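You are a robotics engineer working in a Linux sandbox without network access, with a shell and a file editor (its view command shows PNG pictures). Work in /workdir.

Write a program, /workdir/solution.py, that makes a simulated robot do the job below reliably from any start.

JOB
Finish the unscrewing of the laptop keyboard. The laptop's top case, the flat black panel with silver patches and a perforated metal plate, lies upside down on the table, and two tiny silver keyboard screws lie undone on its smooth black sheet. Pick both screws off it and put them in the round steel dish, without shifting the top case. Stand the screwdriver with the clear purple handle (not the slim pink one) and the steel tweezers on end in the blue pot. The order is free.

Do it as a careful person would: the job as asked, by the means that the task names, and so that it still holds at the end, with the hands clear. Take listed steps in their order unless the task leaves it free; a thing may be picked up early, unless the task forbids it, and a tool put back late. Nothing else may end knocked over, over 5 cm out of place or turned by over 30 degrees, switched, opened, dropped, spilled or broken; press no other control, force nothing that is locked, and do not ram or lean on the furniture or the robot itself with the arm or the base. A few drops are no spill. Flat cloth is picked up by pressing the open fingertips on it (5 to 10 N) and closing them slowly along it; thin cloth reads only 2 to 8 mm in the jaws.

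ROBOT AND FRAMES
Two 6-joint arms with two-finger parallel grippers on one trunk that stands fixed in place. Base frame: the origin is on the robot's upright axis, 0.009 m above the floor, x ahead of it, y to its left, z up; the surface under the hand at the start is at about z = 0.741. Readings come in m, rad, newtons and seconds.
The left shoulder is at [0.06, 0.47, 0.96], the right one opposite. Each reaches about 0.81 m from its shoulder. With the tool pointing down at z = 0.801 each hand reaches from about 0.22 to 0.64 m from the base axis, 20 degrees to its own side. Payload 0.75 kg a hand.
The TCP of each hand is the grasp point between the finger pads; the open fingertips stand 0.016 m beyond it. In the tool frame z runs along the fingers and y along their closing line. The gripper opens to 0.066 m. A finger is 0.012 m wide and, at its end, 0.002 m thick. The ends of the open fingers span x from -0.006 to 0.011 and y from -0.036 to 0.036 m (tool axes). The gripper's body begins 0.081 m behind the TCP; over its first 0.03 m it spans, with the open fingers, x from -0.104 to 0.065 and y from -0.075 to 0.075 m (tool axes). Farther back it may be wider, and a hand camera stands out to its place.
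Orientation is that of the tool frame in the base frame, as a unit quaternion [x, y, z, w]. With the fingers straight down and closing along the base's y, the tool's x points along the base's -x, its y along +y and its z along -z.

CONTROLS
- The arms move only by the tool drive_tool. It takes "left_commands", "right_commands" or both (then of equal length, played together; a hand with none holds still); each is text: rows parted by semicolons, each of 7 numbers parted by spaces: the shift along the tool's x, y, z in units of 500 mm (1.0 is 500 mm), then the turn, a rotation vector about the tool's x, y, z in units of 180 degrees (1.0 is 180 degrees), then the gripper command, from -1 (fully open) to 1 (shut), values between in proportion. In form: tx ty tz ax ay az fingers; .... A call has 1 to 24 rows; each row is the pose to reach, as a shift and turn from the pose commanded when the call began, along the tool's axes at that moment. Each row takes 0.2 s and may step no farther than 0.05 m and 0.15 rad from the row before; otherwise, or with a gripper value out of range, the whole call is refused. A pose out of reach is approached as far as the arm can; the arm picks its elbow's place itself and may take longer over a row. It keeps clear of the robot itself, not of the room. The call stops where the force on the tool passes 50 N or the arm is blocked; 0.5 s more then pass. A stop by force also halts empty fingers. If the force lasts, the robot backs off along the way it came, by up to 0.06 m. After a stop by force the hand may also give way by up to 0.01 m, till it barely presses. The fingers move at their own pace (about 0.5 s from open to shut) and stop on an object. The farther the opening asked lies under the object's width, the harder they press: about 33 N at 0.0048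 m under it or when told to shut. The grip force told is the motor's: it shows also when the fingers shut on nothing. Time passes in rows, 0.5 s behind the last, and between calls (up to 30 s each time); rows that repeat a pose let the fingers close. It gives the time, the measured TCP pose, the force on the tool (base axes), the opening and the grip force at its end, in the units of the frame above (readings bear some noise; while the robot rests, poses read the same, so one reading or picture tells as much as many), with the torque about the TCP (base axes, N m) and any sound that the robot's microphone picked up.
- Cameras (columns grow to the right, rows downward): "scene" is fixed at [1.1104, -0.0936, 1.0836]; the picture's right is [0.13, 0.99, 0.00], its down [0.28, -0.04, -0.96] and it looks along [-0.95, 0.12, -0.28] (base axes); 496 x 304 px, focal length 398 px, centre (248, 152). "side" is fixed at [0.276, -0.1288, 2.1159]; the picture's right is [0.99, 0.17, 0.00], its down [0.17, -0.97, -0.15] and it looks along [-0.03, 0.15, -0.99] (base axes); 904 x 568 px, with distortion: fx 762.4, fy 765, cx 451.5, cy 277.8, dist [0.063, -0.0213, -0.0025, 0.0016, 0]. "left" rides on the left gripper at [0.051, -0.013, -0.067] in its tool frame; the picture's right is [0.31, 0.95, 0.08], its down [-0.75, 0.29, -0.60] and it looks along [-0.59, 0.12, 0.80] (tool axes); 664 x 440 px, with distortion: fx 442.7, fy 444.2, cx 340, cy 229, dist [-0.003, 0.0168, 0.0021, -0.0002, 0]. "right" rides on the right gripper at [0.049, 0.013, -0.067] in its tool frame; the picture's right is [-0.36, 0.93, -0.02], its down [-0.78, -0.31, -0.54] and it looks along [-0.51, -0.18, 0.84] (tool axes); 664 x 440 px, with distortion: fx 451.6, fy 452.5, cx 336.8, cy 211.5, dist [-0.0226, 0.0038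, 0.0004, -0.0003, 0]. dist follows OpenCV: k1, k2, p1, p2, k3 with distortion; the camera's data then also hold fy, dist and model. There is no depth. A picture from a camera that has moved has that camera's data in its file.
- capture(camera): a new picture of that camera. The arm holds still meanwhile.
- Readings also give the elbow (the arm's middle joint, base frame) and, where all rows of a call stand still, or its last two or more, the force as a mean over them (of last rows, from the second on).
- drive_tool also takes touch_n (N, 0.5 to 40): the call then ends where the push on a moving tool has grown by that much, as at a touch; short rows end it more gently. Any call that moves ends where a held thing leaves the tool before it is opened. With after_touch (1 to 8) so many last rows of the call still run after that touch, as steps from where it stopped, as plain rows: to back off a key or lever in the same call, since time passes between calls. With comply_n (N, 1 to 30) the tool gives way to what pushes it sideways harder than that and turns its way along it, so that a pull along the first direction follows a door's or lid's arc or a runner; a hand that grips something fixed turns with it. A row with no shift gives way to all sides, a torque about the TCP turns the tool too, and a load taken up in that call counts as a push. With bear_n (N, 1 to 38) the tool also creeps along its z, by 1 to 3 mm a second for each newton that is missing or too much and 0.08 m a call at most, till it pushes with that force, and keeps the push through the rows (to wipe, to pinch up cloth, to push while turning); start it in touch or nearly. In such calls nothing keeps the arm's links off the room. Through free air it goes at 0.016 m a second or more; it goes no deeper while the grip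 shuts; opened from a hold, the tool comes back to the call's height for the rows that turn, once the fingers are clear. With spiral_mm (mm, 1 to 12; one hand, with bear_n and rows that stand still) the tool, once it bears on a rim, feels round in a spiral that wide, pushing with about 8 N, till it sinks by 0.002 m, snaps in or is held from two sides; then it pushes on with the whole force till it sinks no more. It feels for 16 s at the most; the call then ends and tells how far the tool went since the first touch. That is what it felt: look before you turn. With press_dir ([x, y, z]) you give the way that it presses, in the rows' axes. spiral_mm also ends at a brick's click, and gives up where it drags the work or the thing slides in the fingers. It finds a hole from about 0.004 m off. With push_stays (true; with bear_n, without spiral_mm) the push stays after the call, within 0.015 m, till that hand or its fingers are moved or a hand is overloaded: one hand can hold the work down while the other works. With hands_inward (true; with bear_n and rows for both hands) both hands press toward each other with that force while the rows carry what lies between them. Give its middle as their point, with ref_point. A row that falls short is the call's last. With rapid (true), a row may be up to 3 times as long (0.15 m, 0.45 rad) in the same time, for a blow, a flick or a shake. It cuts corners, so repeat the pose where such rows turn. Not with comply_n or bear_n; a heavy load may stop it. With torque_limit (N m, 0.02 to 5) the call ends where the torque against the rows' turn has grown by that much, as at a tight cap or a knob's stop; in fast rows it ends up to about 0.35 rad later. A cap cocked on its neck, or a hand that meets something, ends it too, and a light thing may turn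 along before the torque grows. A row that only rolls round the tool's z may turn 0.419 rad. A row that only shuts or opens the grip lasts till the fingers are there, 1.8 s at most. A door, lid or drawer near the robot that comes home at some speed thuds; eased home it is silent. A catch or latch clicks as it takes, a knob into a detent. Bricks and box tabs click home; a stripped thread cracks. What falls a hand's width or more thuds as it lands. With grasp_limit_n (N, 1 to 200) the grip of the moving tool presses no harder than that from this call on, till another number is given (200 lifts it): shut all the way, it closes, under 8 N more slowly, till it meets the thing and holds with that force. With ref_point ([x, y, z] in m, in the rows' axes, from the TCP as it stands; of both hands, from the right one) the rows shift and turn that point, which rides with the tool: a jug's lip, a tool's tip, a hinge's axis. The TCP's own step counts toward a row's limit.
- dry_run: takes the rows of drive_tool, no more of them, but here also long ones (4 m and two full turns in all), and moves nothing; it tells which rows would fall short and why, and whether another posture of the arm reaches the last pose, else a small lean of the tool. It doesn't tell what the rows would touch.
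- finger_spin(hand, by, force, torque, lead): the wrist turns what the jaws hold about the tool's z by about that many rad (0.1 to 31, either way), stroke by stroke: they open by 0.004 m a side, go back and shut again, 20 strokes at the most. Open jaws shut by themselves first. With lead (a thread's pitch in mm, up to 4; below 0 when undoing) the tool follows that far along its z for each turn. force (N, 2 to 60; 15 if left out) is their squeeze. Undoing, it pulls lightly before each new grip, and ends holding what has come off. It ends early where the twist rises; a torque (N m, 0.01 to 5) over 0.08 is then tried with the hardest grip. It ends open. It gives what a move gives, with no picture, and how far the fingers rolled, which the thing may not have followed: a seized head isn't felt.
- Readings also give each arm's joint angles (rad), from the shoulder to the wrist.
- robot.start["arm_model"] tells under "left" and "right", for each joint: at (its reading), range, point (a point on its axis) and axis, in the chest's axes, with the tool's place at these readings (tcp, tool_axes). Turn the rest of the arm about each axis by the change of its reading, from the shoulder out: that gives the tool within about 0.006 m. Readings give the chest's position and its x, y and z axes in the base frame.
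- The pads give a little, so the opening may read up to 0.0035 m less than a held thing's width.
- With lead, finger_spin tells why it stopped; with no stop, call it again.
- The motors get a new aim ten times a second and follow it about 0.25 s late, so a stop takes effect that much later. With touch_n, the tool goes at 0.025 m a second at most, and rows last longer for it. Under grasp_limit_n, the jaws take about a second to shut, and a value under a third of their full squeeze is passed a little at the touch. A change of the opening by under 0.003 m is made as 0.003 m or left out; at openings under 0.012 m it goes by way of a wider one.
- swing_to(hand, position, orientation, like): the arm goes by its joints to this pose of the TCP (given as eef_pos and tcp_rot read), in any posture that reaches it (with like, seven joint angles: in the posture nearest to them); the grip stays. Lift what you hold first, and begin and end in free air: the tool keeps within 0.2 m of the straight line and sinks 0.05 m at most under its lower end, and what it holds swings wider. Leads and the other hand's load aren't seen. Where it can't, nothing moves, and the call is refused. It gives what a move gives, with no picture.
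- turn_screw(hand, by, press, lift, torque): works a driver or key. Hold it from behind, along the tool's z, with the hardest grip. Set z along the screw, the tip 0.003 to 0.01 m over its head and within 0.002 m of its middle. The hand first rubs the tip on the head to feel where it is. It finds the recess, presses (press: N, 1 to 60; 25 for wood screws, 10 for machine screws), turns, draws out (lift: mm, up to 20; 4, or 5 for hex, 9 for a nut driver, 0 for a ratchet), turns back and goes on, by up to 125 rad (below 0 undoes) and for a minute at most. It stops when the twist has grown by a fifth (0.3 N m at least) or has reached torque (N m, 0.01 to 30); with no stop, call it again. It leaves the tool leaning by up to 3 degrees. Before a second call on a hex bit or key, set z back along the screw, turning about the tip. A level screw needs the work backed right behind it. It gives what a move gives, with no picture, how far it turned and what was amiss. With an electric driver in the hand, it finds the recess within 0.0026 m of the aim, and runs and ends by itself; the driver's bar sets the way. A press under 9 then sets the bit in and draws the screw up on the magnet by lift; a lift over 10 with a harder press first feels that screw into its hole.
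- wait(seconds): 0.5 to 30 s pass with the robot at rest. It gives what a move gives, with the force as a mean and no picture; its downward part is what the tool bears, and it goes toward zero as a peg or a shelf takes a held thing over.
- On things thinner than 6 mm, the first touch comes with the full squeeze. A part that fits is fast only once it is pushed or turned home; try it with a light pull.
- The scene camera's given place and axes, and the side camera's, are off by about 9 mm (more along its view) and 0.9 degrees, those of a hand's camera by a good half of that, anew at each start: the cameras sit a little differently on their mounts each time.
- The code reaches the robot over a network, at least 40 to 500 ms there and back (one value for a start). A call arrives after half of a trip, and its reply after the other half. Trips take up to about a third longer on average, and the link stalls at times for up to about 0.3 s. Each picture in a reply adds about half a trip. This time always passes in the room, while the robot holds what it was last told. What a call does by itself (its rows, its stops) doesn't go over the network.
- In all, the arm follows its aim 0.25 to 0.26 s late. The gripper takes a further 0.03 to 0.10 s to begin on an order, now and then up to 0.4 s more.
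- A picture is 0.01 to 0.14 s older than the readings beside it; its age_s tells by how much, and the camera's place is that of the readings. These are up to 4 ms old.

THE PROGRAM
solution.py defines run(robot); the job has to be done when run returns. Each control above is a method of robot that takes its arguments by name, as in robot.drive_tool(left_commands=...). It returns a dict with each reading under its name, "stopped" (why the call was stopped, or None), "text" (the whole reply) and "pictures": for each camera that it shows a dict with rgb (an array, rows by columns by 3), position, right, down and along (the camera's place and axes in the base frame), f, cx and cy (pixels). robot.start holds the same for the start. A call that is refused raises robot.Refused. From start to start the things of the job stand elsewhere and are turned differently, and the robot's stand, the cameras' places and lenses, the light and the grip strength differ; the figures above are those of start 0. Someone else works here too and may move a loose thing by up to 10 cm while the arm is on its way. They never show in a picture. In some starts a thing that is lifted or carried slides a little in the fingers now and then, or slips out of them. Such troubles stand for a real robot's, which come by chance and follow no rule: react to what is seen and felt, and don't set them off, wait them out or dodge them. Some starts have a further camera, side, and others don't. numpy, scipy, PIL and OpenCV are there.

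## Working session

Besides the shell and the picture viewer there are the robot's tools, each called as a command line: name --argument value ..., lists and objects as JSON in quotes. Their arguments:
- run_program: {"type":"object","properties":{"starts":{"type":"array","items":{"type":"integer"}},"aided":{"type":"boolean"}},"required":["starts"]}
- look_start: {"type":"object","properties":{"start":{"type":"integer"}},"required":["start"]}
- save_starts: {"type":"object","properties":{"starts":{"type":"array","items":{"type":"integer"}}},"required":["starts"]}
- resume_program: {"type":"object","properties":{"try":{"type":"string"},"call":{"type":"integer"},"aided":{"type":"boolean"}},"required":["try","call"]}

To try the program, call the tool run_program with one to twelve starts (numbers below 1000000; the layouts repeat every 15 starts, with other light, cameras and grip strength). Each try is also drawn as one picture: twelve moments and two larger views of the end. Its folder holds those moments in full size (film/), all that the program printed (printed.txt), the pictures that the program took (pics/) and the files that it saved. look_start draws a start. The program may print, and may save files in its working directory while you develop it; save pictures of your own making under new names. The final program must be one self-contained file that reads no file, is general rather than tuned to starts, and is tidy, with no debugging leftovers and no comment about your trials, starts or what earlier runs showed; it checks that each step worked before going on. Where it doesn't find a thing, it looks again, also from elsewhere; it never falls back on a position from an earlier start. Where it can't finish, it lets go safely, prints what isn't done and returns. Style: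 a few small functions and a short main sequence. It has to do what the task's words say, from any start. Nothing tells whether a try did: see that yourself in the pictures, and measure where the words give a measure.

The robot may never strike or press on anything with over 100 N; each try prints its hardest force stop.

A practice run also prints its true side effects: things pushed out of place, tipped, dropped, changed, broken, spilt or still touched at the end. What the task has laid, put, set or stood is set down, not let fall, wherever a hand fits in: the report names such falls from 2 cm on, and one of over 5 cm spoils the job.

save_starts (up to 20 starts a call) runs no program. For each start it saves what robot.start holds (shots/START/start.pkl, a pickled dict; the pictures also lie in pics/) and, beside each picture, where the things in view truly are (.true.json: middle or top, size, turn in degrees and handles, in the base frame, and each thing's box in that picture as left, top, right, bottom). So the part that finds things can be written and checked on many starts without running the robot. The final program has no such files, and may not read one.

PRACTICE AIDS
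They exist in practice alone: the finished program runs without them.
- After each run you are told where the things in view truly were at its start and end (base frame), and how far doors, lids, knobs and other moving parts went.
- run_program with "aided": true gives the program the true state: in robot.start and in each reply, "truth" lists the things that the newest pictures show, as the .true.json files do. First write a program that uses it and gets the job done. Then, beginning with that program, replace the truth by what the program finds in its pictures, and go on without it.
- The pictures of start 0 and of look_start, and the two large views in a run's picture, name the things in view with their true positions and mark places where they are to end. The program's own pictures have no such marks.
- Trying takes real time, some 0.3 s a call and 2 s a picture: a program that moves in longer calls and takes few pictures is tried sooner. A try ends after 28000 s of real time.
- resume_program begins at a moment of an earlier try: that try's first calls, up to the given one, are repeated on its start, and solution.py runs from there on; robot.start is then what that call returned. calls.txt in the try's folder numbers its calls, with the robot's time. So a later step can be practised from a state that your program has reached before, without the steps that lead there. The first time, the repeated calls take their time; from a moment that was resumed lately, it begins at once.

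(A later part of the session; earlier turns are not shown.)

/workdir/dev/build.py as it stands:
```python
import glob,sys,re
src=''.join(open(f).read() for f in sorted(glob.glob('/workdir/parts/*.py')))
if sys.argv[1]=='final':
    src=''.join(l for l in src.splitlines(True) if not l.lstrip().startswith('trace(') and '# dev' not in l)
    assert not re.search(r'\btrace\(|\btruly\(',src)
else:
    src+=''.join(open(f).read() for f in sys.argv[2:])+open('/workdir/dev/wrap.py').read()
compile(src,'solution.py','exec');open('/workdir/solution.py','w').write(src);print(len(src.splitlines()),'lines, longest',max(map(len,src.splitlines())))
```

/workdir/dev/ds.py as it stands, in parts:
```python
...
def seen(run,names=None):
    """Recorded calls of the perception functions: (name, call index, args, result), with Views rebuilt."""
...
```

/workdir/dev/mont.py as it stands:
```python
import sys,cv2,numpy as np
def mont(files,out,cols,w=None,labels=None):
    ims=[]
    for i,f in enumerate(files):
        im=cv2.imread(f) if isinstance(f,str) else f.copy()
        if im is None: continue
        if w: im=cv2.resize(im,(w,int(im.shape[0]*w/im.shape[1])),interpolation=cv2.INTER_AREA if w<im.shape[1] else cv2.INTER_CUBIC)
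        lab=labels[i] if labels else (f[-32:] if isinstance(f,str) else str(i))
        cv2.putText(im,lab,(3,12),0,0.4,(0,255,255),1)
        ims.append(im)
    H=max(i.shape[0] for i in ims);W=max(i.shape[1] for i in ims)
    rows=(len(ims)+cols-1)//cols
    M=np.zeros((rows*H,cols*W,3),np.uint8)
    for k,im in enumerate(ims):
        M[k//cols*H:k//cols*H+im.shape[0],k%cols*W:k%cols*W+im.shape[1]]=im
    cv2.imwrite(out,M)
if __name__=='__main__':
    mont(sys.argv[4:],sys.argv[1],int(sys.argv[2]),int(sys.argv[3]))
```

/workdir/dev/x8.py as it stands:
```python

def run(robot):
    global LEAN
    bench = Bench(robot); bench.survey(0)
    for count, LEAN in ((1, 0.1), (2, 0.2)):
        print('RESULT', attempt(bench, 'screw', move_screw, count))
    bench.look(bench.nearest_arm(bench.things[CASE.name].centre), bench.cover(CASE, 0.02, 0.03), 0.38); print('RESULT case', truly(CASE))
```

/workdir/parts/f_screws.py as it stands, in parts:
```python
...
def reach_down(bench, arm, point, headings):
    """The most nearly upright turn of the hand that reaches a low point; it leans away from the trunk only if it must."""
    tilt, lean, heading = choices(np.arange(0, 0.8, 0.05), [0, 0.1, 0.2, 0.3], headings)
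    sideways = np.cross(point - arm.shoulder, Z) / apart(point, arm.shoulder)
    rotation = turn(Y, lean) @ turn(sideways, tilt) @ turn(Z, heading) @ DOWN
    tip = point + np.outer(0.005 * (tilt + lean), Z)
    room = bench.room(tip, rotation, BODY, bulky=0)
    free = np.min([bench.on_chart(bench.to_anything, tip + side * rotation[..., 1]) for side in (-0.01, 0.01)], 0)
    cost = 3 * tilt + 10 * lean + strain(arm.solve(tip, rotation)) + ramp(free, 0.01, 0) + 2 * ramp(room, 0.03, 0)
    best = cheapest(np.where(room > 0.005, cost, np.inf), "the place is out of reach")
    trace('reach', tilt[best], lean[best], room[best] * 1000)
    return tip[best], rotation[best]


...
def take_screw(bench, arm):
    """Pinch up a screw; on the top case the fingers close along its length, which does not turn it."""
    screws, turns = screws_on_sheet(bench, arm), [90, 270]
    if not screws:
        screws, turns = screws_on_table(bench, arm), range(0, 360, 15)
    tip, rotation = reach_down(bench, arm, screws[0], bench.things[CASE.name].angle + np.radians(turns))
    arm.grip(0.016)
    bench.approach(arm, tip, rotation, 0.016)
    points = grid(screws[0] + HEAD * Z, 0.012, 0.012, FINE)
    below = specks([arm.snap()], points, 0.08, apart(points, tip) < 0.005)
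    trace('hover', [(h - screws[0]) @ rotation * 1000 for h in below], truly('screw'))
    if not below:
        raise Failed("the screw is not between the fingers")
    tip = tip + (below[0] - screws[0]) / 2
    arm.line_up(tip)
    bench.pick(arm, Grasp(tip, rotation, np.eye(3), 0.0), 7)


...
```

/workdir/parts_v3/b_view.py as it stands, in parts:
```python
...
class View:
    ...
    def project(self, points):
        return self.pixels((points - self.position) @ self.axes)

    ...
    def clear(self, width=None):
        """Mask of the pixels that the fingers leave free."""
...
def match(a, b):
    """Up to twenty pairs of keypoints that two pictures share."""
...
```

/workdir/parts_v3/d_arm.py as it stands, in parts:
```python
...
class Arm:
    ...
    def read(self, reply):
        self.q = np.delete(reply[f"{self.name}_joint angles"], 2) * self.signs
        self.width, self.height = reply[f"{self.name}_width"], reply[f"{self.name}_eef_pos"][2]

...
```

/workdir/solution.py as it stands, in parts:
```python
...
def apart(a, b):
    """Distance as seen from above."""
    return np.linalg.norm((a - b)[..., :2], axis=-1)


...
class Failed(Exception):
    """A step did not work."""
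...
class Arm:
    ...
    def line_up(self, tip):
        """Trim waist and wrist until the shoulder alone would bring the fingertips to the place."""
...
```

run_program --starts '[188,158,128,187]' --aided true

```text
start 188: the program ran to its end; ended at 721 s after 403 calls; force stops 0; side effects: none; picture: runs/037_start188/film.png
truly, at the start (base frame, m): steel screw dish middle [0.265, 0.019, 0.752], turned -94.0 degrees; clear purple screwdriver middle [0.426, 0.147, 0.746], turned -50.0 degrees; blue tool pot middle [0.442, 0.026, 0.783], turned 88.0 degrees; steel tweezers middle [0.475, -0.157, 0.741], turned -81.0 degrees; touchpad ribbon end middle [0.375, -0.178, 0.756], turned to -0.0 degrees (shut 0.0, open 80.0); touchpad ribbon fold middle [0.359, -0.193, 0.751], turned to -0.0 degrees (shut 0.0, open 80.0); keyboard ribbon end middle [0.384, -0.253, 0.762], turned to -0.0 degrees (shut 0.0, open 80.0); keyboard ribbon fold middle [0.369, -0.253, 0.757], turned to -1.6 degrees (shut 0.0, open 80.0); right laptop speaker middle [0.585, 0.056, 0.747], turned -95.0 degrees; touchpad ribbon root middle [0.364, -0.221, 0.749], turned to -0.5 degrees (shut 0.0, open 80.0); keyboard ribbon root middle [0.358, -0.253, 0.752], turned to -1.8 degrees (shut 0.0, open 80.0); old laptop keyboard middle [0.287, -0.251, 0.744], turned -100.0 degrees; laptop top case middle [0.294, -0.251, 0.745], turned -100.0 degrees; silver foil tape middle [0.315, -0.277, 0.747], turned to -0.0 degrees (shut 0.0, open 150.0); tweezer leaf middle [0.475, -0.152, 0.746], turned to -0.0 degrees (shut 0.0, open 3.0); left laptop speaker middle [0.603, 0.175, 0.747], turned -95.0 degrees
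truly, at the end (base frame, m): steel screw dish middle [0.267, 0.02, 0.752], turned -93.0 degrees; clear purple screwdriver middle [0.426, 0.147, 0.746], turned -50.0 degrees; blue tool pot middle [0.442, 0.026, 0.783], turned 88.0 degrees; steel tweezers middle [0.475, -0.157, 0.741], turned -81.0 degrees; silver foil tape middle [0.315, -0.277, 0.747], turned to -0.0 degrees (shut 0.0, open 150.0); keyboard ribbon end middle [0.384, -0.253, 0.761], turned to -0.3 degrees (shut 0.0, open 80.0); keyboard ribbon fold middle [0.369, -0.253, 0.756], turned to -3.3 degrees (shut 0.0, open 80.0); keyboard ribbon root middle [0.358, -0.253, 0.752], turned to -3.9 degrees (shut 0.0, open 80.0); laptop top case middle [0.294, -0.251, 0.745], turned -100.0 degrees; old laptop keyboard middle [0.287, -0.251, 0.744], turned -100.0 degrees; touchpad ribbon root middle [0.364, -0.221, 0.749], turned to -1.1 degrees (shut 0.0, open 80.0); touchpad ribbon fold middle [0.359, -0.193, 0.75], turned to -0.6 degrees (shut 0.0, open 80.0); touchpad ribbon end middle [0.375, -0.178, 0.755], turned to -0.1 degrees (shut 0.0, open 80.0); tweezer leaf middle [0.475, -0.152, 0.746], turned to -0.0 degrees (shut 0.0, open 3.0)
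truly, parts that move: touchpad ribbon end turns from 0 (shut) to 80 (open) degrees: -0 at the start, -0.1 to -0 on the way, -0.1 at the end; touchpad ribbon fold turns from 0 (shut) to 80 (open) degrees: -0 at the start, -0.6 to -0 on the way, -0.6 at the end; keyboard ribbon end turns from 0 (shut) to 80 (open) degrees: -0 at the start, -0.3 to -0 on the way, -0.3 at the end; keyboard ribbon fold turns from 0 (shut) to 80 (open) degrees: -1.6 at the start, -3.3 to -1.6 on the way, -3.3 at the end; touchpad ribbon root turns from 0 (shut) to 80 (open) degrees: -0.5 at the start, -1.1 to -0.5 on the way, -1.1 at the end; keyboard ribbon root turns from 0 (shut) to 80 (open) degrees: -1.8 at the start, -3.9 to -1.8 on the way, -3.9 at the end; silver foil tape turns from 0 (shut) to 150 (open) degrees: -0 at the start, -0 to -0 on the way, -0 at the end; tweezer leaf turns from 0 (shut) to 3 (open) degrees: -0 at the start, -0 to -0 on the way, -0 at the end

start 158: the program ran to its end; ended at 537 s after 366 calls; force stops 0; side effects: none; picture: runs/037_start158/film.png
truly, at the start (base frame, m): steel screw dish middle [0.265, 0.019, 0.752], turned -94.0 degrees; clear purple screwdriver middle [0.426, 0.147, 0.746], turned -50.0 degrees; blue tool pot middle [0.442, 0.026, 0.783], turned 88.0 degrees; steel tweezers middle [0.475, -0.157, 0.741], turned -81.0 degrees; keyboard ribbon end middle [0.384, -0.253, 0.762], turned to -0.0 degrees (shut 0.0, open 80.0); keyboard ribbon fold middle [0.369, -0.253, 0.757], turned to -1.6 degrees (shut 0.0, open 80.0); touchpad ribbon end middle [0.375, -0.178, 0.756], turned to -0.0 degrees (shut 0.0, open 80.0); keyboard ribbon root middle [0.358, -0.253, 0.752], turned to -1.8 degrees (shut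 0.0, open 80.0); touchpad ribbon fold middle [0.359, -0.193, 0.751], turned to -0.0 degrees (shut 0.0, open 80.0); touchpad ribbon root middle [0.364, -0.221, 0.749], turned to -0.5 degrees (shut 0.0, open 80.0); silver foil tape middle [0.315, -0.277, 0.747], turned to -0.0 degrees (shut 0.0, open 150.0); laptop top case middle [0.294, -0.251, 0.745], turned -100.0 degrees; old laptop keyboard middle [0.287, -0.251, 0.744], turned -100.0 degrees; tweezer leaf middle [0.475, -0.152, 0.746], turned to -0.0 degrees (shut 0.0, open 3.0); right laptop speaker middle [0.585, 0.056, 0.747], turned -95.0 degrees; left laptop speaker middle [0.603, 0.175, 0.747], turned -95.0 degrees
truly, at the end (base frame, m): steel screw dish middle [0.265, 0.019, 0.752], turned -94.0 degrees; clear purple screwdriver middle [0.426, 0.147, 0.746], turned -50.0 degrees; blue tool pot middle [0.442, 0.026, 0.783], turned 88.0 degrees; steel tweezers middle [0.475, -0.157, 0.741], turned -81.0 degrees; silver foil tape middle [0.315, -0.277, 0.747], turned to -0.0 degrees (shut 0.0, open 150.0); keyboard ribbon end middle [0.384, -0.254, 0.762], turned to -0.1 degrees (shut 0.0, open 80.0); keyboard ribbon fold middle [0.369, -0.253, 0.757], turned to -1.9 degrees (shut 0.0, open 80.0); keyboard ribbon root middle [0.358, -0.253, 0.752], turned to -2.2 degrees (shut 0.0, open 80.0); laptop top case middle [0.294, -0.251, 0.745], turned -100.0 degrees; old laptop keyboard middle [0.287, -0.251, 0.744], turned -100.0 degrees; touchpad ribbon root middle [0.364, -0.221, 0.749], turned to -0.7 degrees (shut 0.0, open 80.0); touchpad ribbon fold middle [0.359, -0.193, 0.751], turned to -0.2 degrees (shut 0.0, open 80.0); touchpad ribbon end middle [0.375, -0.178, 0.755], turned to -0.0 degrees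 (shut 0.0, open 80.0)
truly, parts that move: keyboard ribbon end turns from 0 (shut) to 80 (open) degrees: -0 at the start, -0.1 to -0 on the way, -0.1 at the end; keyboard ribbon fold turns from 0 (shut) to 80 (open) degrees: -1.6 at the start, -1.9 to -1.6 on the way, -1.9 at the end; touchpad ribbon end turns from 0 (shut) to 80 (open) degrees: -0 at the start, -0 to -0 on the way, -0 at the end; keyboard ribbon root turns from 0 (shut) to 80 (open) degrees: -1.8 at the start, -2.2 to -1.8 on the way, -2.2 at the end; touchpad ribbon fold turns from 0 (shut) to 80 (open) degrees: -0 at the start, -0.2 to -0 on the way, -0.2 at the end; touchpad ribbon root turns from 0 (shut) to 80 (open) degrees: -0.5 at the start, -0.7 to -0.5 on the way, -0.7 at the end; silver foil tape turns from 0 (shut) to 150 (open) degrees: -0 at the start, -0 to -0 on the way, -0 at the end; tweezer leaf turns from 0 (shut) to 3 (open) degrees: -0 at the start, -0 to -0 on the way, -0 at the end

start 128: the program ran to its end; ended at 563 s after 387 calls; force stops 0; side effects: none; picture: runs/037_start128/film.png
truly, at the start (base frame, m): steel screw dish middle [0.265, 0.019, 0.752], turned -94.0 degrees; clear purple screwdriver middle [0.426, 0.147, 0.746], turned -50.0 degrees; blue tool pot middle [0.442, 0.026, 0.783], turned 88.0 degrees; steel tweezers middle [0.475, -0.157, 0.741], turned -81.0 degrees; keyboard ribbon end middle [0.384, -0.253, 0.762], turned to -0.0 degrees (shut 0.0, open 80.0); keyboard ribbon fold middle [0.369, -0.253, 0.757], turned to -1.6 degrees (shut 0.0, open 80.0); keyboard ribbon root middle [0.358, -0.253, 0.752], turned to -1.8 degrees (shut 0.0, open 80.0); touchpad ribbon root middle [0.364, -0.221, 0.749], turned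 to -0.5 degrees (shut 0.0, open 80.0); touchpad ribbon end middle [0.375, -0.178, 0.756], turned to -0.0 degrees (shut 0.0, open 80.0); touchpad ribbon fold middle [0.359, -0.193, 0.751], turned to -0.0 degrees (shut 0.0, open 80.0); silver foil tape middle [0.315, -0.277, 0.747], turned to -0.0 degrees (shut 0.0, open 150.0); laptop top case middle [0.294, -0.251, 0.745], turned -100.0 degrees; tweezer leaf middle [0.475, -0.152, 0.746], turned to -0.0 degrees (shut 0.0, open 3.0); old laptop keyboard middle [0.287, -0.251, 0.744], turned -100.0 degrees; yellow-capped precision screwdriver middle [0.654, -0.175, 0.746], turned 11.0 degrees; screwdriver bit middle [0.656, -0.197, 0.742], turned 49.0 degrees
truly, at the end (base frame, m): steel screw dish middle [0.265, 0.02, 0.752], turned -94.0 degrees; clear purple screwdriver middle [0.426, 0.147, 0.746], turned -50.0 degrees; blue tool pot middle [0.442, 0.026, 0.783], turned 88.0 degrees; steel tweezers middle [0.475, -0.157, 0.741], turned -81.0 degrees; keyboard ribbon end middle [0.384, -0.254, 0.762], turned to -0.1 degrees (shut 0.0, open 80.0); keyboard ribbon fold middle [0.369, -0.253, 0.757], turned to -1.8 degrees (shut 0.0, open 80.0); silver foil tape middle [0.315, -0.277, 0.747], turned to -0.0 degrees (shut 0.0, open 150.0); keyboard ribbon root middle [0.358, -0.253, 0.752], turned to -2.0 degrees (shut 0.0, open 80.0); laptop top case middle [0.294, -0.251, 0.745], turned -100.0 degrees; old laptop keyboard middle [0.287, -0.251, 0.744], turned -100.0 degrees; touchpad ribbon root middle [0.364, -0.221, 0.749], turned to -0.6 degrees (shut 0.0, open 80.0); touchpad ribbon fold middle [0.359, -0.193, 0.751], turned to -0.1 degrees (shut 0.0, open 80.0); touchpad ribbon end middle [0.375, -0.178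, 0.755], turned to -0.0 degrees (shut 0.0, open 80.0); tweezer leaf middle [0.475, -0.152, 0.746], turned to -0.0 degrees (shut 0.0, open 3.0)
truly, parts that move: keyboard ribbon end turns from 0 (shut) to 80 (open) degrees: -0 at the start, -0.1 to -0 on the way, -0.1 at the end; keyboard ribbon fold turns from 0 (shut) to 80 (open) degrees: -1.6 at the start, -1.8 to -1.6 on the way, -1.8 at the end; keyboard ribbon root turns from 0 (shut) to 80 (open) degrees: -1.8 at the start, -2 to -1.8 on the way, -2 at the end; touchpad ribbon root turns from 0 (shut) to 80 (open) degrees: -0.5 at the start, -0.6 to -0.5 on the way, -0.6 at the end; touchpad ribbon end turns from 0 (shut) to 80 (open) degrees: -0 at the start, -0 to -0 on the way, -0 at the end; touchpad ribbon fold turns from 0 (shut) to 80 (open) degrees: -0 at the start, -0.1 to -0 on the way, -0.1 at the end; silver foil tape turns from 0 (shut) to 150 (open) degrees: -0 at the start, -0 to -0 on the way, -0 at the end; tweezer leaf turns from 0 (shut) to 3 (open) degrees: -0 at the start, -0 to -0 on the way, -0 at the end

start 187: the program ran to its end; ended at 332 s after 225 calls; force stops 0; side effects: none; picture: runs/037_start187/film.png
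truly, at the start (base frame, m): keyboard screw middle [0.275, -0.04, 0.748], turned 128.0 degrees; steel screw dish middle [0.266, 0.159, 0.753], turned -142.0 degrees; clear purple screwdriver middle [0.321, 0.322, 0.747], turned -30.0 degrees; blue tool pot middle [0.453, 0.175, 0.784], turned -37.0 degrees; steel tweezers middle [0.548, 0.019, 0.742], turned 77.0 degrees; old laptop keyboard middle [0.336, -0.129, 0.745], turned -87.0 degrees; touchpad ribbon fold middle [0.392, -0.056, 0.752], turned to -0.0 degrees (shut 0.0, open 80.0); touchpad ribbon end middle [0.404, -0.038, 0.756], turned to -0.0 degrees (shut 0.0, open 80.0); laptop top case middle [0.343, -0.128, 0.746], turned -87.0 degrees; touchpad ribbon root middle [0.404, -0.082, 0.75], turned to -0.5 degrees (shut 0.0, open 80.0); keyboard ribbon fold middle [0.416, -0.112, 0.758], turned to -1.6 degrees (shut 0.0, open 80.0); keyboard ribbon root middle [0.405, -0.115, 0.753], turned to -1.8 degrees (shut 0.0, open 80.0); keyboard ribbon end middle [0.43, -0.109, 0.763], turned to -0.0 degrees (shut 0.0, open 80.0); silver foil tape middle [0.369, -0.148, 0.748], turned to -0.0 degrees (shut 0.0, open 150.0); right laptop speaker middle [0.535, 0.326, 0.748], turned -127.0 degrees; hard drive middle [0.572, 0.267, 0.748], turned -127.0 degrees
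truly, at the end (base frame, m): steel screw dish middle [0.264, 0.148, 0.753], turned -142.0 degrees; clear purple screwdriver middle [0.321, 0.322, 0.747], turned -30.0 degrees; blue tool pot middle [0.453, 0.175, 0.784], turned -37.0 degrees; steel tweezers middle [0.548, 0.019, 0.742], turned 77.0 degrees; keyboard ribbon end middle [0.43, -0.109, 0.762], turned to -0.2 degrees (shut 0.0, open 80.0); keyboard ribbon fold middle [0.416, -0.112, 0.758], turned to -2.1 degrees (shut 0.0, open 80.0); keyboard ribbon root middle [0.405, -0.114, 0.753], turned to -2.3 degrees (shut 0.0, open 80.0); silver foil tape middle [0.369, -0.148, 0.748], turned to -0.0 degrees (shut 0.0, open 150.0); laptop top case middle [0.343, -0.128, 0.746], turned -87.0 degrees; touchpad ribbon root middle [0.404, -0.082, 0.75], turned to -0.9 degrees (shut 0.0, open 80.0); old laptop keyboard middle [0.335, -0.129, 0.745], turned -87.0 degrees; touchpad ribbon fold middle [0.393, -0.056, 0.752], turned to -0.4 degrees (shut 0.0, open 80.0); touchpad ribbon end middle [0.404, -0.038, 0.756], turned to -0.1 degrees (shut 0.0, open 80.0)
truly, parts that move: touchpad ribbon fold turns from 0 (shut) to 80 (open) degrees: -0 at the start, -0.4 to -0 on the way, -0.4 at the end; touchpad ribbon end turns from 0 (shut) to 80 (open) degrees: -0 at the start, -0.1 to -0 on the way, -0.1 at the end; touchpad ribbon root turns from 0 (shut) to 80 (open) degrees: -0.5 at the start, -0.9 to -0.5 on the way, -0.9 at the end; keyboard ribbon fold turns from 0 (shut) to 80 (open) degrees: -1.6 at the start, -2.1 to -1.6 on the way, -2.1 at the end; keyboard ribbon root turns from 0 (shut) to 80 (open) degrees: -1.8 at the start, -2.3 to -1.8 on the way, -2.3 at the end; keyboard ribbon end turns from 0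 (shut) to 80 (open) degrees: -0 at the start, -0.2 to -0 on the way, -0.2 at the end; silver foil tape turns from 0 (shut) to 150 (open) degrees: -0 at the start, -0 to -0 on the way, -0 at the end; laptop screen lid turns from 0 (shut) to 130 (open) degrees: 94.2 at the start, 94.2 to 94.2 on the way, 94.2 at the end
```

```bash
cd /workdir && cp final_v3.py solution.py; for s in 188 158 128 187; do echo == $s; grep -E "reach|hover|touch| at |width|RESULT|^screw|eased" runs/037_start$s/printed.txt | cut -c1-130 | sed 's/array//' | head -$([ $s = 188 ] && echo 34 || echo 24); done
```

```text
== 188
169/98 reach 0.0 0.1 9.97
189/109 hover [] <252 -154 748.0 t0> <233 -207 748.0 t0>
screw: the screw is not between the fingers
216/123 reach 0.0 0.1 11.98
232/131 hover [] <252 -154 748.0 t0> <233 -207 748.0 t0>
screw: the screw is not between the fingers
259/145 reach 0.0 0.1 12.36
273/151 hover [] <252 -154 748.0 t0> <233 -207 748.0 t0>
screw: the screw is not between the fingers
301/165 reach 0.0 0.1 12.32
316/173 hover [] <252 -154 748.0 t0> <233 -207 748.0 t0>
screw: the screw is not between the fingers
344/187 reach 0.0 0.1 12.35
360/195 hover [] <252 -154 748.0 t0> <233 -207 748.0 t0>
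screw: the screw is not between the fingers
RESULT False
399/216 reach 0.0 0.2 19.1
416/225 hover [([0., 0., 0.])] <252 -154 748.0 t0> <233 -207 748.0 t0>
436/241 touch [-0.3 -1.6 -0.7 -1.8  0.  -1.7 -0.5 -1.1 -1.5 -0.6 -1.3 -0.5 -1.6 -0.4 -0.2 -0.1] 10.47
437/242 eased 0.1
437/242 at [ 0.23 -0.15 -1.39]
440/243 width 4.0
442/244 reach 0.0 0.2 33.3
470/265 touch [ 0.  -1.4 -2.8 -2.2 -1.8 -1.5  0.  -0.1 -0.2] 12.07
471/266 eased -0.4
screw: a screw is missing in the dish
505/284 reach 0.0 0.2 24.1
520/290 hover [([ 1.1783,  2.3242, -0.149 ])] <251 -154 748.0 t0>
542/308 touch [ 0.  -1.3 -1.8 -1.4 -2.  -0.5 -0.3 -2.6 -0.8 -0.5 -1.4 -0.3 -1.4 -0.1 -0.1  0. ] 16.07
543/309 eased 0.6
543/309 at [ 0.97 -0.1  -2.68]
546/310 width 0.0
screw: the fingers are empty
577/326 reach 0.0 0.2 24.2
== 158
142/108 reach 0.0 0.1 12.72
154/114 hover [] <252 -154 748.0 t0> <233 -207 748.0 t0>
screw: the screw is not between the fingers
175/129 reach 0.0 0.1 16.41
188/135 hover [] <233 -207 748.0 t0>
screw: the screw is not between the fingers
208/149 reach 0.0 0.1 13.13
219/154 hover [] <252 -154 748.0 t0> <233 -207 748.0 t0>
screw: the screw is not between the fingers
241/169 reach 0.0 0.1 16.58
254/175 hover [] <252 -154 748.0 t0> <233 -207 748.0 t0>
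screw: the screw is not between the fingers
275/189 reach 0.0 0.1 13.17
288/197 hover [] <252 -154 748.0 t0> <233 -207 748.0 t0>
screw: the screw is not between the fingers
RESULT False
318/217 reach 0.0 0.2 19.37
332/225 hover [] <252 -154 748.0 t0> <233 -207 748.0 t0>
screw: the screw is not between the fingers
362/246 reach 0.0 0.2 24.7
376/253 hover [([ 1.4192,  2.2795, -0.1987])] <252 -154 748.0 t0> <233 -207 748.0 t0>
390/271 touch [-1.  -0.5 -2.4 -0.2 -1.6 -2.1 -1.8 -0.5 -2.5  0.  -1.5 -0.1 -0.1  0. ] 8.86
390/272 eased 0.1
390/272 at [ 2.05 -1.7  -1.6 ]
== 128
163/122 reach 0.0 0.1 11.36
178/132 hover [] <252 -154 748.0 t0> <233 -207 748.0 t0>
screw: the screw is not between the fingers
200/146 reach 0.0 0.1 15.19
212/152 hover [] <233 -207 748.0 t0>
screw: the screw is not between the fingers
234/166 reach 0.0 0.1 11.88
251/178 hover [] <252 -154 748.0 t0> <233 -207 748.0 t0>
screw: the screw is not between the fingers
273/192 reach 0.0 0.1 11.94
285/199 hover [] <252 -154 748.0 t0> <233 -207 748.0 t0>
screw: the screw is not between the fingers
307/213 reach 0.0 0.1 12.36
321/221 hover [] <252 -154 748.0 t0> <233 -207 748.0 t0>
screw: the screw is not between the fingers
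RESULT False
350/241 reach 0.0 0.2 19.02
362/247 hover [([ 1.3999, -0.5137,  0.298 ])] <252 -154 748.0 t0> <233 -207 748.0 t0>
377/265 touch [ 0.  -0.5 -0.8 -1.  -2.4 -0.6 -1.1 -1.4 -0.7 -1.2 -0.7 -0.6 -2.2  0.  -0.2 -0.2] 11.23
378/266 eased 0.2
378/266 at [ 0.56 -1.39 -1.28]
380/267 width 3.6
382/268 reach 0.0 0.2 32.6
404/290 touch [-3.2 -0.3 -0.4 -2.6 -0.2 -1.  -1.  -0.5  0.   0. ] 18.91
== 187
164/105 reach 0.0 0.1 34.7
177/111 hover [([-0.7892,  0.9665, -0.0749])] <275 -40 748.0 t0> <274 -101 748.0 t0>
192/125 touch [-0.8 -0.9 -2.4 -1.8 -1.6 -2.4 -0.4 -1.5 -2.2 -0.7 -1.4 -0.2  0.  -0.1] 11.71
193/126 eased 0.1
193/126 at [-1.56  0.91 -0.97]
195/127 width 3.5
197/128 reach 0.35 0.1 19.19
219/146 touch [-3.  -0.2 -3.2 -1.2 -3.9 -3.9  0.  -0.3  0.2] 9.93
220/147 eased -0.1
RESULT True
251/166 reach 0.0 0.2 45.9
266/173 hover [([-0.5223,  0.7279, -0.0993])] <274 -40 748.0 t0>
280/187 touch [-0.2 -0.8 -2.5 -0.7 -1.3 -1.9 -0.1 -3.2 -1.5 -3.  -0.8 -0.5  0.   0. ] 11.56
281/188 eased 0.0
281/188 at [ 2.81 -0.69  0.9 ]
284/189 width 3.5
286/190 reach 0.45 0.2 21.8
315/215 touch [-1.3  0.5 -1.2 -2.3 -5.4  0.  -3.6  0.2 -0.1 -1.2  0.  -0.1  0. ] 22.9
316/216 eased 0.4
RESULT True
RESULT case <343 -128 746 y-87.0 t0 z[0.741, 0.75]>
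```

```bash
cd /workdir/dev && sed -n 39,60p ds.py; cat > t53.py <<'EOF'
from ds import *
ims=[];lab=[]
for s,pick in ((188,(0,1,5,6)),(158,(0,1,5,6)),(128,(0,1,5)),(187,(0,))):
    H=[(c,a,r) for n,c,a,r in seen('037_start%d'%s) if n=='specks' and a[2]==.08]
    for k in pick:
        c,a,r=H[k];v=a[0][0];p=v.project(a[1].mean((0,1)));im=v.rgb[...,::-1].copy();im=np.uint8(255*(im/255)**.6)
        e=cv2.morphologyEx(v.clear(),cv2.MORPH_GRADIENT,np.ones((2,2)));im[e>0]=(0,255,0);cv2.circle(im,tuple(np.int32(p).tolist()),22,(0,0,255),1)
        ims.append(im[:300,150:550]);lab.append('%d #%d ok=%d'%(s,k,len(r)));print(s,k,v.q,p)
mont(ims,'/workdir/v/m.png',4,labels=lab)
EOF
python3 t53.py
```

```text
    """Recorded calls of the perception functions: (name, call index, args, result), with Views rebuilt."""
    L=logs.load(run);K={k.name:k for k in (CASE,DISH,POT,SCREWDRIVER,TWEEZERS)}
    def heavy(x):
        if isinstance(x,tuple) and x[0]=='View':
            v=View.__new__(View);v.__dict__.update(x[4]);v.arm=FakeArm(x[2]);v.arm.bracket=x[3];v.index=x[1];v.rgb=list(L[x[1]][2]['pictures'].values())[0]['rgb'];v.truth=L[x[1]][2].get('truth',[]);return v
        if isinstance(x,tuple) and x[0]=='Kind': return K[x[1]]
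        return [heavy(y) for y in x] if isinstance(x,list) else x
    return L,[(n,i,heavy(a),r) for n,i,a,r in pickle.load(open(f'/workdir/runs/{run}/seen.pkl','rb')) if not names or n in names]
NAMES={'top case':'laptop top case','dish':'steel screw dish','pot':'blue tool pot','screwdriver':'clear purple screwdriver','tweezers':'steel tweezers'}
def surveyed(run):
    """first survey of a run: views, truth at start, table"""
    if run<'007':
        V,T,S,table=dataset(run);return [v for v in V if not v.aim],T,table
    L,S=seen(run,['find']);return S[0][2][1],logs.truth(L)[0],S[0][2][2][2]
ALL=RUNS+[f.split('/')[-2] for f in sorted(glob.glob('/workdir/runs/*/seen.pkl'))]Traceback (most recent call last):
  File "/workdir/dev/t53.py", line 4, in <module>
    H=[(c,a,r) for n,c,a,r in seen('037_start%d'%s) if n=='specks' and a[2]==.08]
                   ^^^^^^^
ValueError: too many values to unpack (expected 4)
```

View /workdir/v/m.png

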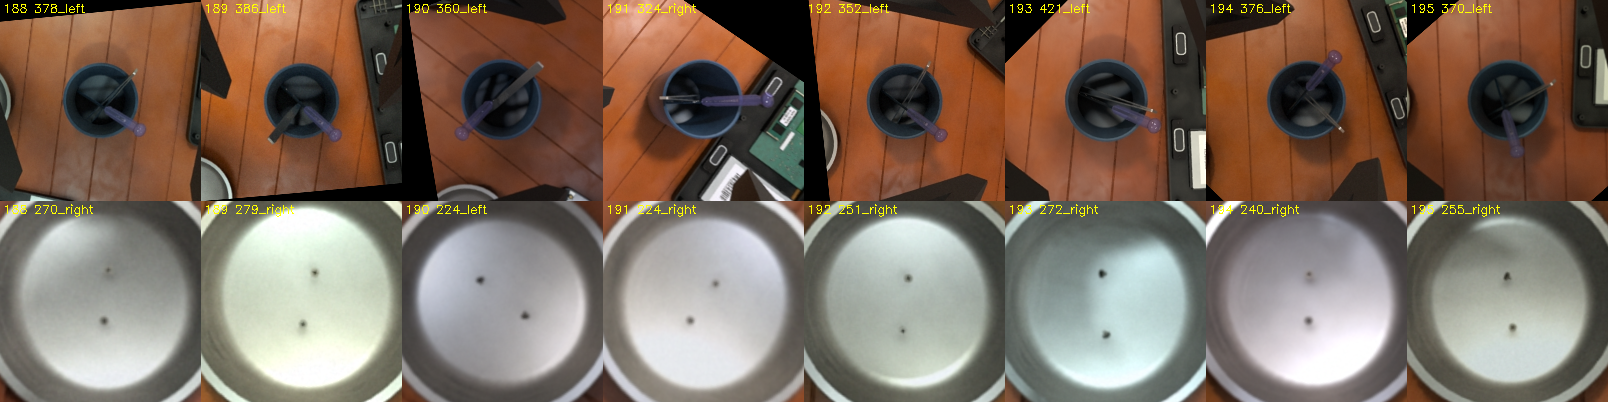

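```bash
cd /workdir/dev && sed -i "s/seen('037_start%d'%s) if/seen('037_start%d'%s)[1] if/" t53.py && python3 t53.py
```

```text
188 0 [0.91 0.35 2.19 0.17 0.65 0.97] [265.97 112.6 ]
188 1 [0.91 0.34 2.19 0.16 0.64 0.97] [263.78 113.96]
188 5 [0.86 0.38 2.13 0.26 0.75 0.85] [269.3  114.93]
188 6 [ 0.92  0.48  1.92  0.25  0.84 -2.2 ] [335.64 118.98]
158 0 [0.91 0.35 2.19 0.16 0.64 0.98] [229.22 179.95]
158 1 [ 0.97  0.45  1.98  0.15  0.75 -2.08] [307.2  187.86]
158 5 [0.87 0.38 2.14 0.26 0.75 0.87] [239.99 188.08]
158 6 [ 0.92  0.48  1.92  0.25  0.84 -2.19] [310.83 183.05]
128 0 [0.91 0.35 2.19 0.18 0.64 0.98] [325.62 149.52]
128 1 [ 0.97  0.45  1.98  0.15  0.74 -2.1 ] [391.33 143.29]
128 5 [0.86 0.38 2.13 0.27 0.74 0.85] [325.25 148.17]
187 0 [1.03 0.58 1.72 0.05 0.83 0.92] [357.42 159.38]
```

View /workdir/v/m.png

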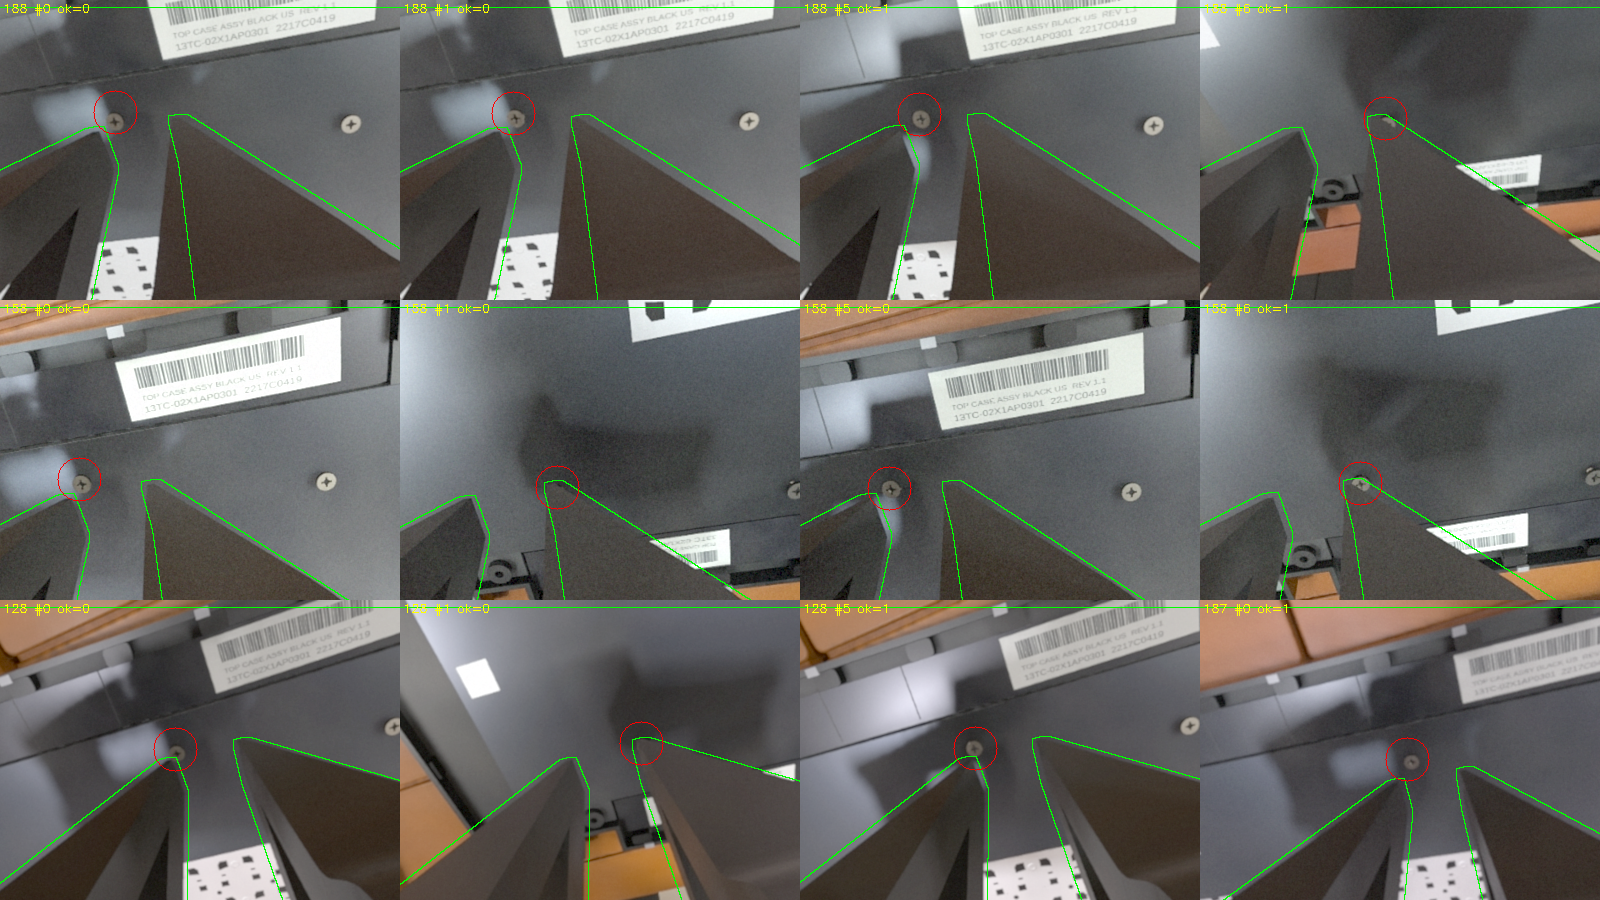

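```bash
cd /workdir; python3 - <<'EOF'
import glob,re,numpy as np
np.set_printoptions(precision=2,suppress=True,linewidth=200)
rows=[]
for f in sorted(glob.glob('runs/0[123]*/printed.txt')):
    L=open(f).read().splitlines()
    for i,l in enumerate(L):
        if re.match(r'\d+/\d+ hover \[',l):
            m=re.search(r'array\(\[(.*?)\]',l);o=[float(x) for x in m.group(1).split(',')][:2] if m else [np.nan]*2
            s=re.search(r'specks \S+ \[(.*?)\] (\S+)',L[i-1]);sc=float((s.group(1).split() or [s.group(2)])[0]) if s else np.nan
            w=[float(x.split()[-1]) for x in L[i:i+9] if ' width ' in x]
            rows.append((f.split('/')[1],sc,*o,w[0] if w and m else np.nan))
up=[r for r in rows if r[0]<'037'];A=np.array([r[1:] for r in up])
print('upright hovers',len(A),'not seen',np.isnan(A[:,1]).sum(),'|dx|',np.nanpercentile(abs(A[:,1]),[50,90,99,100]),'|dy|',np.nanpercentile(abs(A[:,2]),[50,90,99,100]))
print('lowest scores, new detector',sorted((r[1],r[0]) for r in up if r[0]>'025')[:8])
print('unseen/empty',[r for r in up if not r[4]>1])
print('lean',*[r for r in rows if r[0]>'037' and r[2]==r[2]],sep='\n')
EOF
grep -h -E "RESULT|^screw" runs/037_start188/printed.txt | tail -7 | cut -c1-80; grep -E "hover|eased| at |width" runs/037_start188/printed.txt | tail -16 | cut -c1-120
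```

```text
upright hovers 162 not seen 1 |dx| [0.76 1.52 2.47 3.48] |dy| [0.36 0.9  1.99 2.12]
lowest scores, new detector [(0.11, '025_start66'), (0.21, '029_start134'), (0.23, '029_start124'), (0.23, '029_start146'), (0.24, '025_start68'), (0.24, '029_start76'), (0.26, '025_start69'), (0.26, '029_start132')]
unseen/empty [('024_start60', nan, nan, nan, nan), ('025_start61', 0.28, 1.0174, 1.9912, 0.3)]
lean
('037_start128', 0.34, 1.3999, -0.5137, 3.6)
('037_start158', 0.12, 1.4192, 2.2795, nan)
('037_start187', 0.28, -0.7892, 0.9665, 3.5)
('037_start187', 0.32, -0.5223, 0.7279, 3.5)
('037_start188', 0.33, 0.0, 0.0, 4.0)
('037_start188', 0.11, 1.1783, 2.3242, 0.0)
('037_start188', 0.09, 1.2239, 2.57, nan)
screw: a screw is missing in the dish
screw: the fingers are empty
screw: the screw is not between the fingers
screw: the screw is not between the fingers
screw: stopped in row 2 (right hand): the held thing left the tool; the commande
RESULT False
RESULT case <294 -251 745 y-100.0 t0 z[0.741, 0.749]>
316/173 hover [] <252 -154 748.0 t0> <233 -207 748.0 t0>
360/195 hover [] <252 -154 748.0 t0> <233 -207 748.0 t0>
416/225 hover [array([0., 0., 0.])] <252 -154 748.0 t0> <233 -207 748.0 t0>
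437/242 eased 0.1
437/242 at [ 0.23 -0.15 -1.39]
440/243 width 4.0
471/266 eased -0.4
520/290 hover [array([ 1.1783,  2.3242, -0.149 ])] <251 -154 748.0 t0>
543/309 eased 0.6
543/309 at [ 0.97 -0.1  -2.68]
546/310 width 0.0
594/333 hover [] <249 -155 748.0 t0>
641/356 hover [] <249 -155 748.0 t0>
684/377 hover [array([ 1.2239,  2.57  , -0.149 ])] <249 -155 748.0 t0>
706/395 eased 0.0
706/395 at [ 1.83  0.82 -1.96]
```

```bash
cd /workdir && python3 - <<'EOF'
def sub(f,a,b):
    s=open(f).read();assert s.count(a)==1,(f,a,s.count(a));open(f,'w').write(s.replace(a,b))
f='parts/f_screws.py'
sub(f,"[0, 0.1, 0.2, 0.3], headings","[0, 0.05, 0.1, 0.15], headings")
sub(f,"np.where(room > 0.005, cost, np.inf)","np.where(room > 0.001, cost, np.inf)")
sub(f,"points, 0.08, apart(points, tip) < 0.005)","points, 0.15, apart(points, tip) < 0.005)")
sub(f,'''    if not below:
        raise Failed("the screw is not between the fingers")
    tip = tip + (below[0] - screws[0]) / 2
    arm.line_up(tip)
''','''    if below:  # A fingertip or glare may hide it from here; then the aim stays, and the pinch tells.
        tip = tip + (below[0] - screws[0]) / 2
        arm.line_up(tip)
''')
sub('dev/x8.py',"(2, 0.2)","(2, 0.1)")
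EOF
python3 dev/build.py dev dev/x8.py && sed -i 's/\[0, 0.05, 0.1, 0.15\], headings/[LEAN], headings/' solution.py && grep -c LEAN solution.py
```

```text
1168 lines, longest 232
3
```

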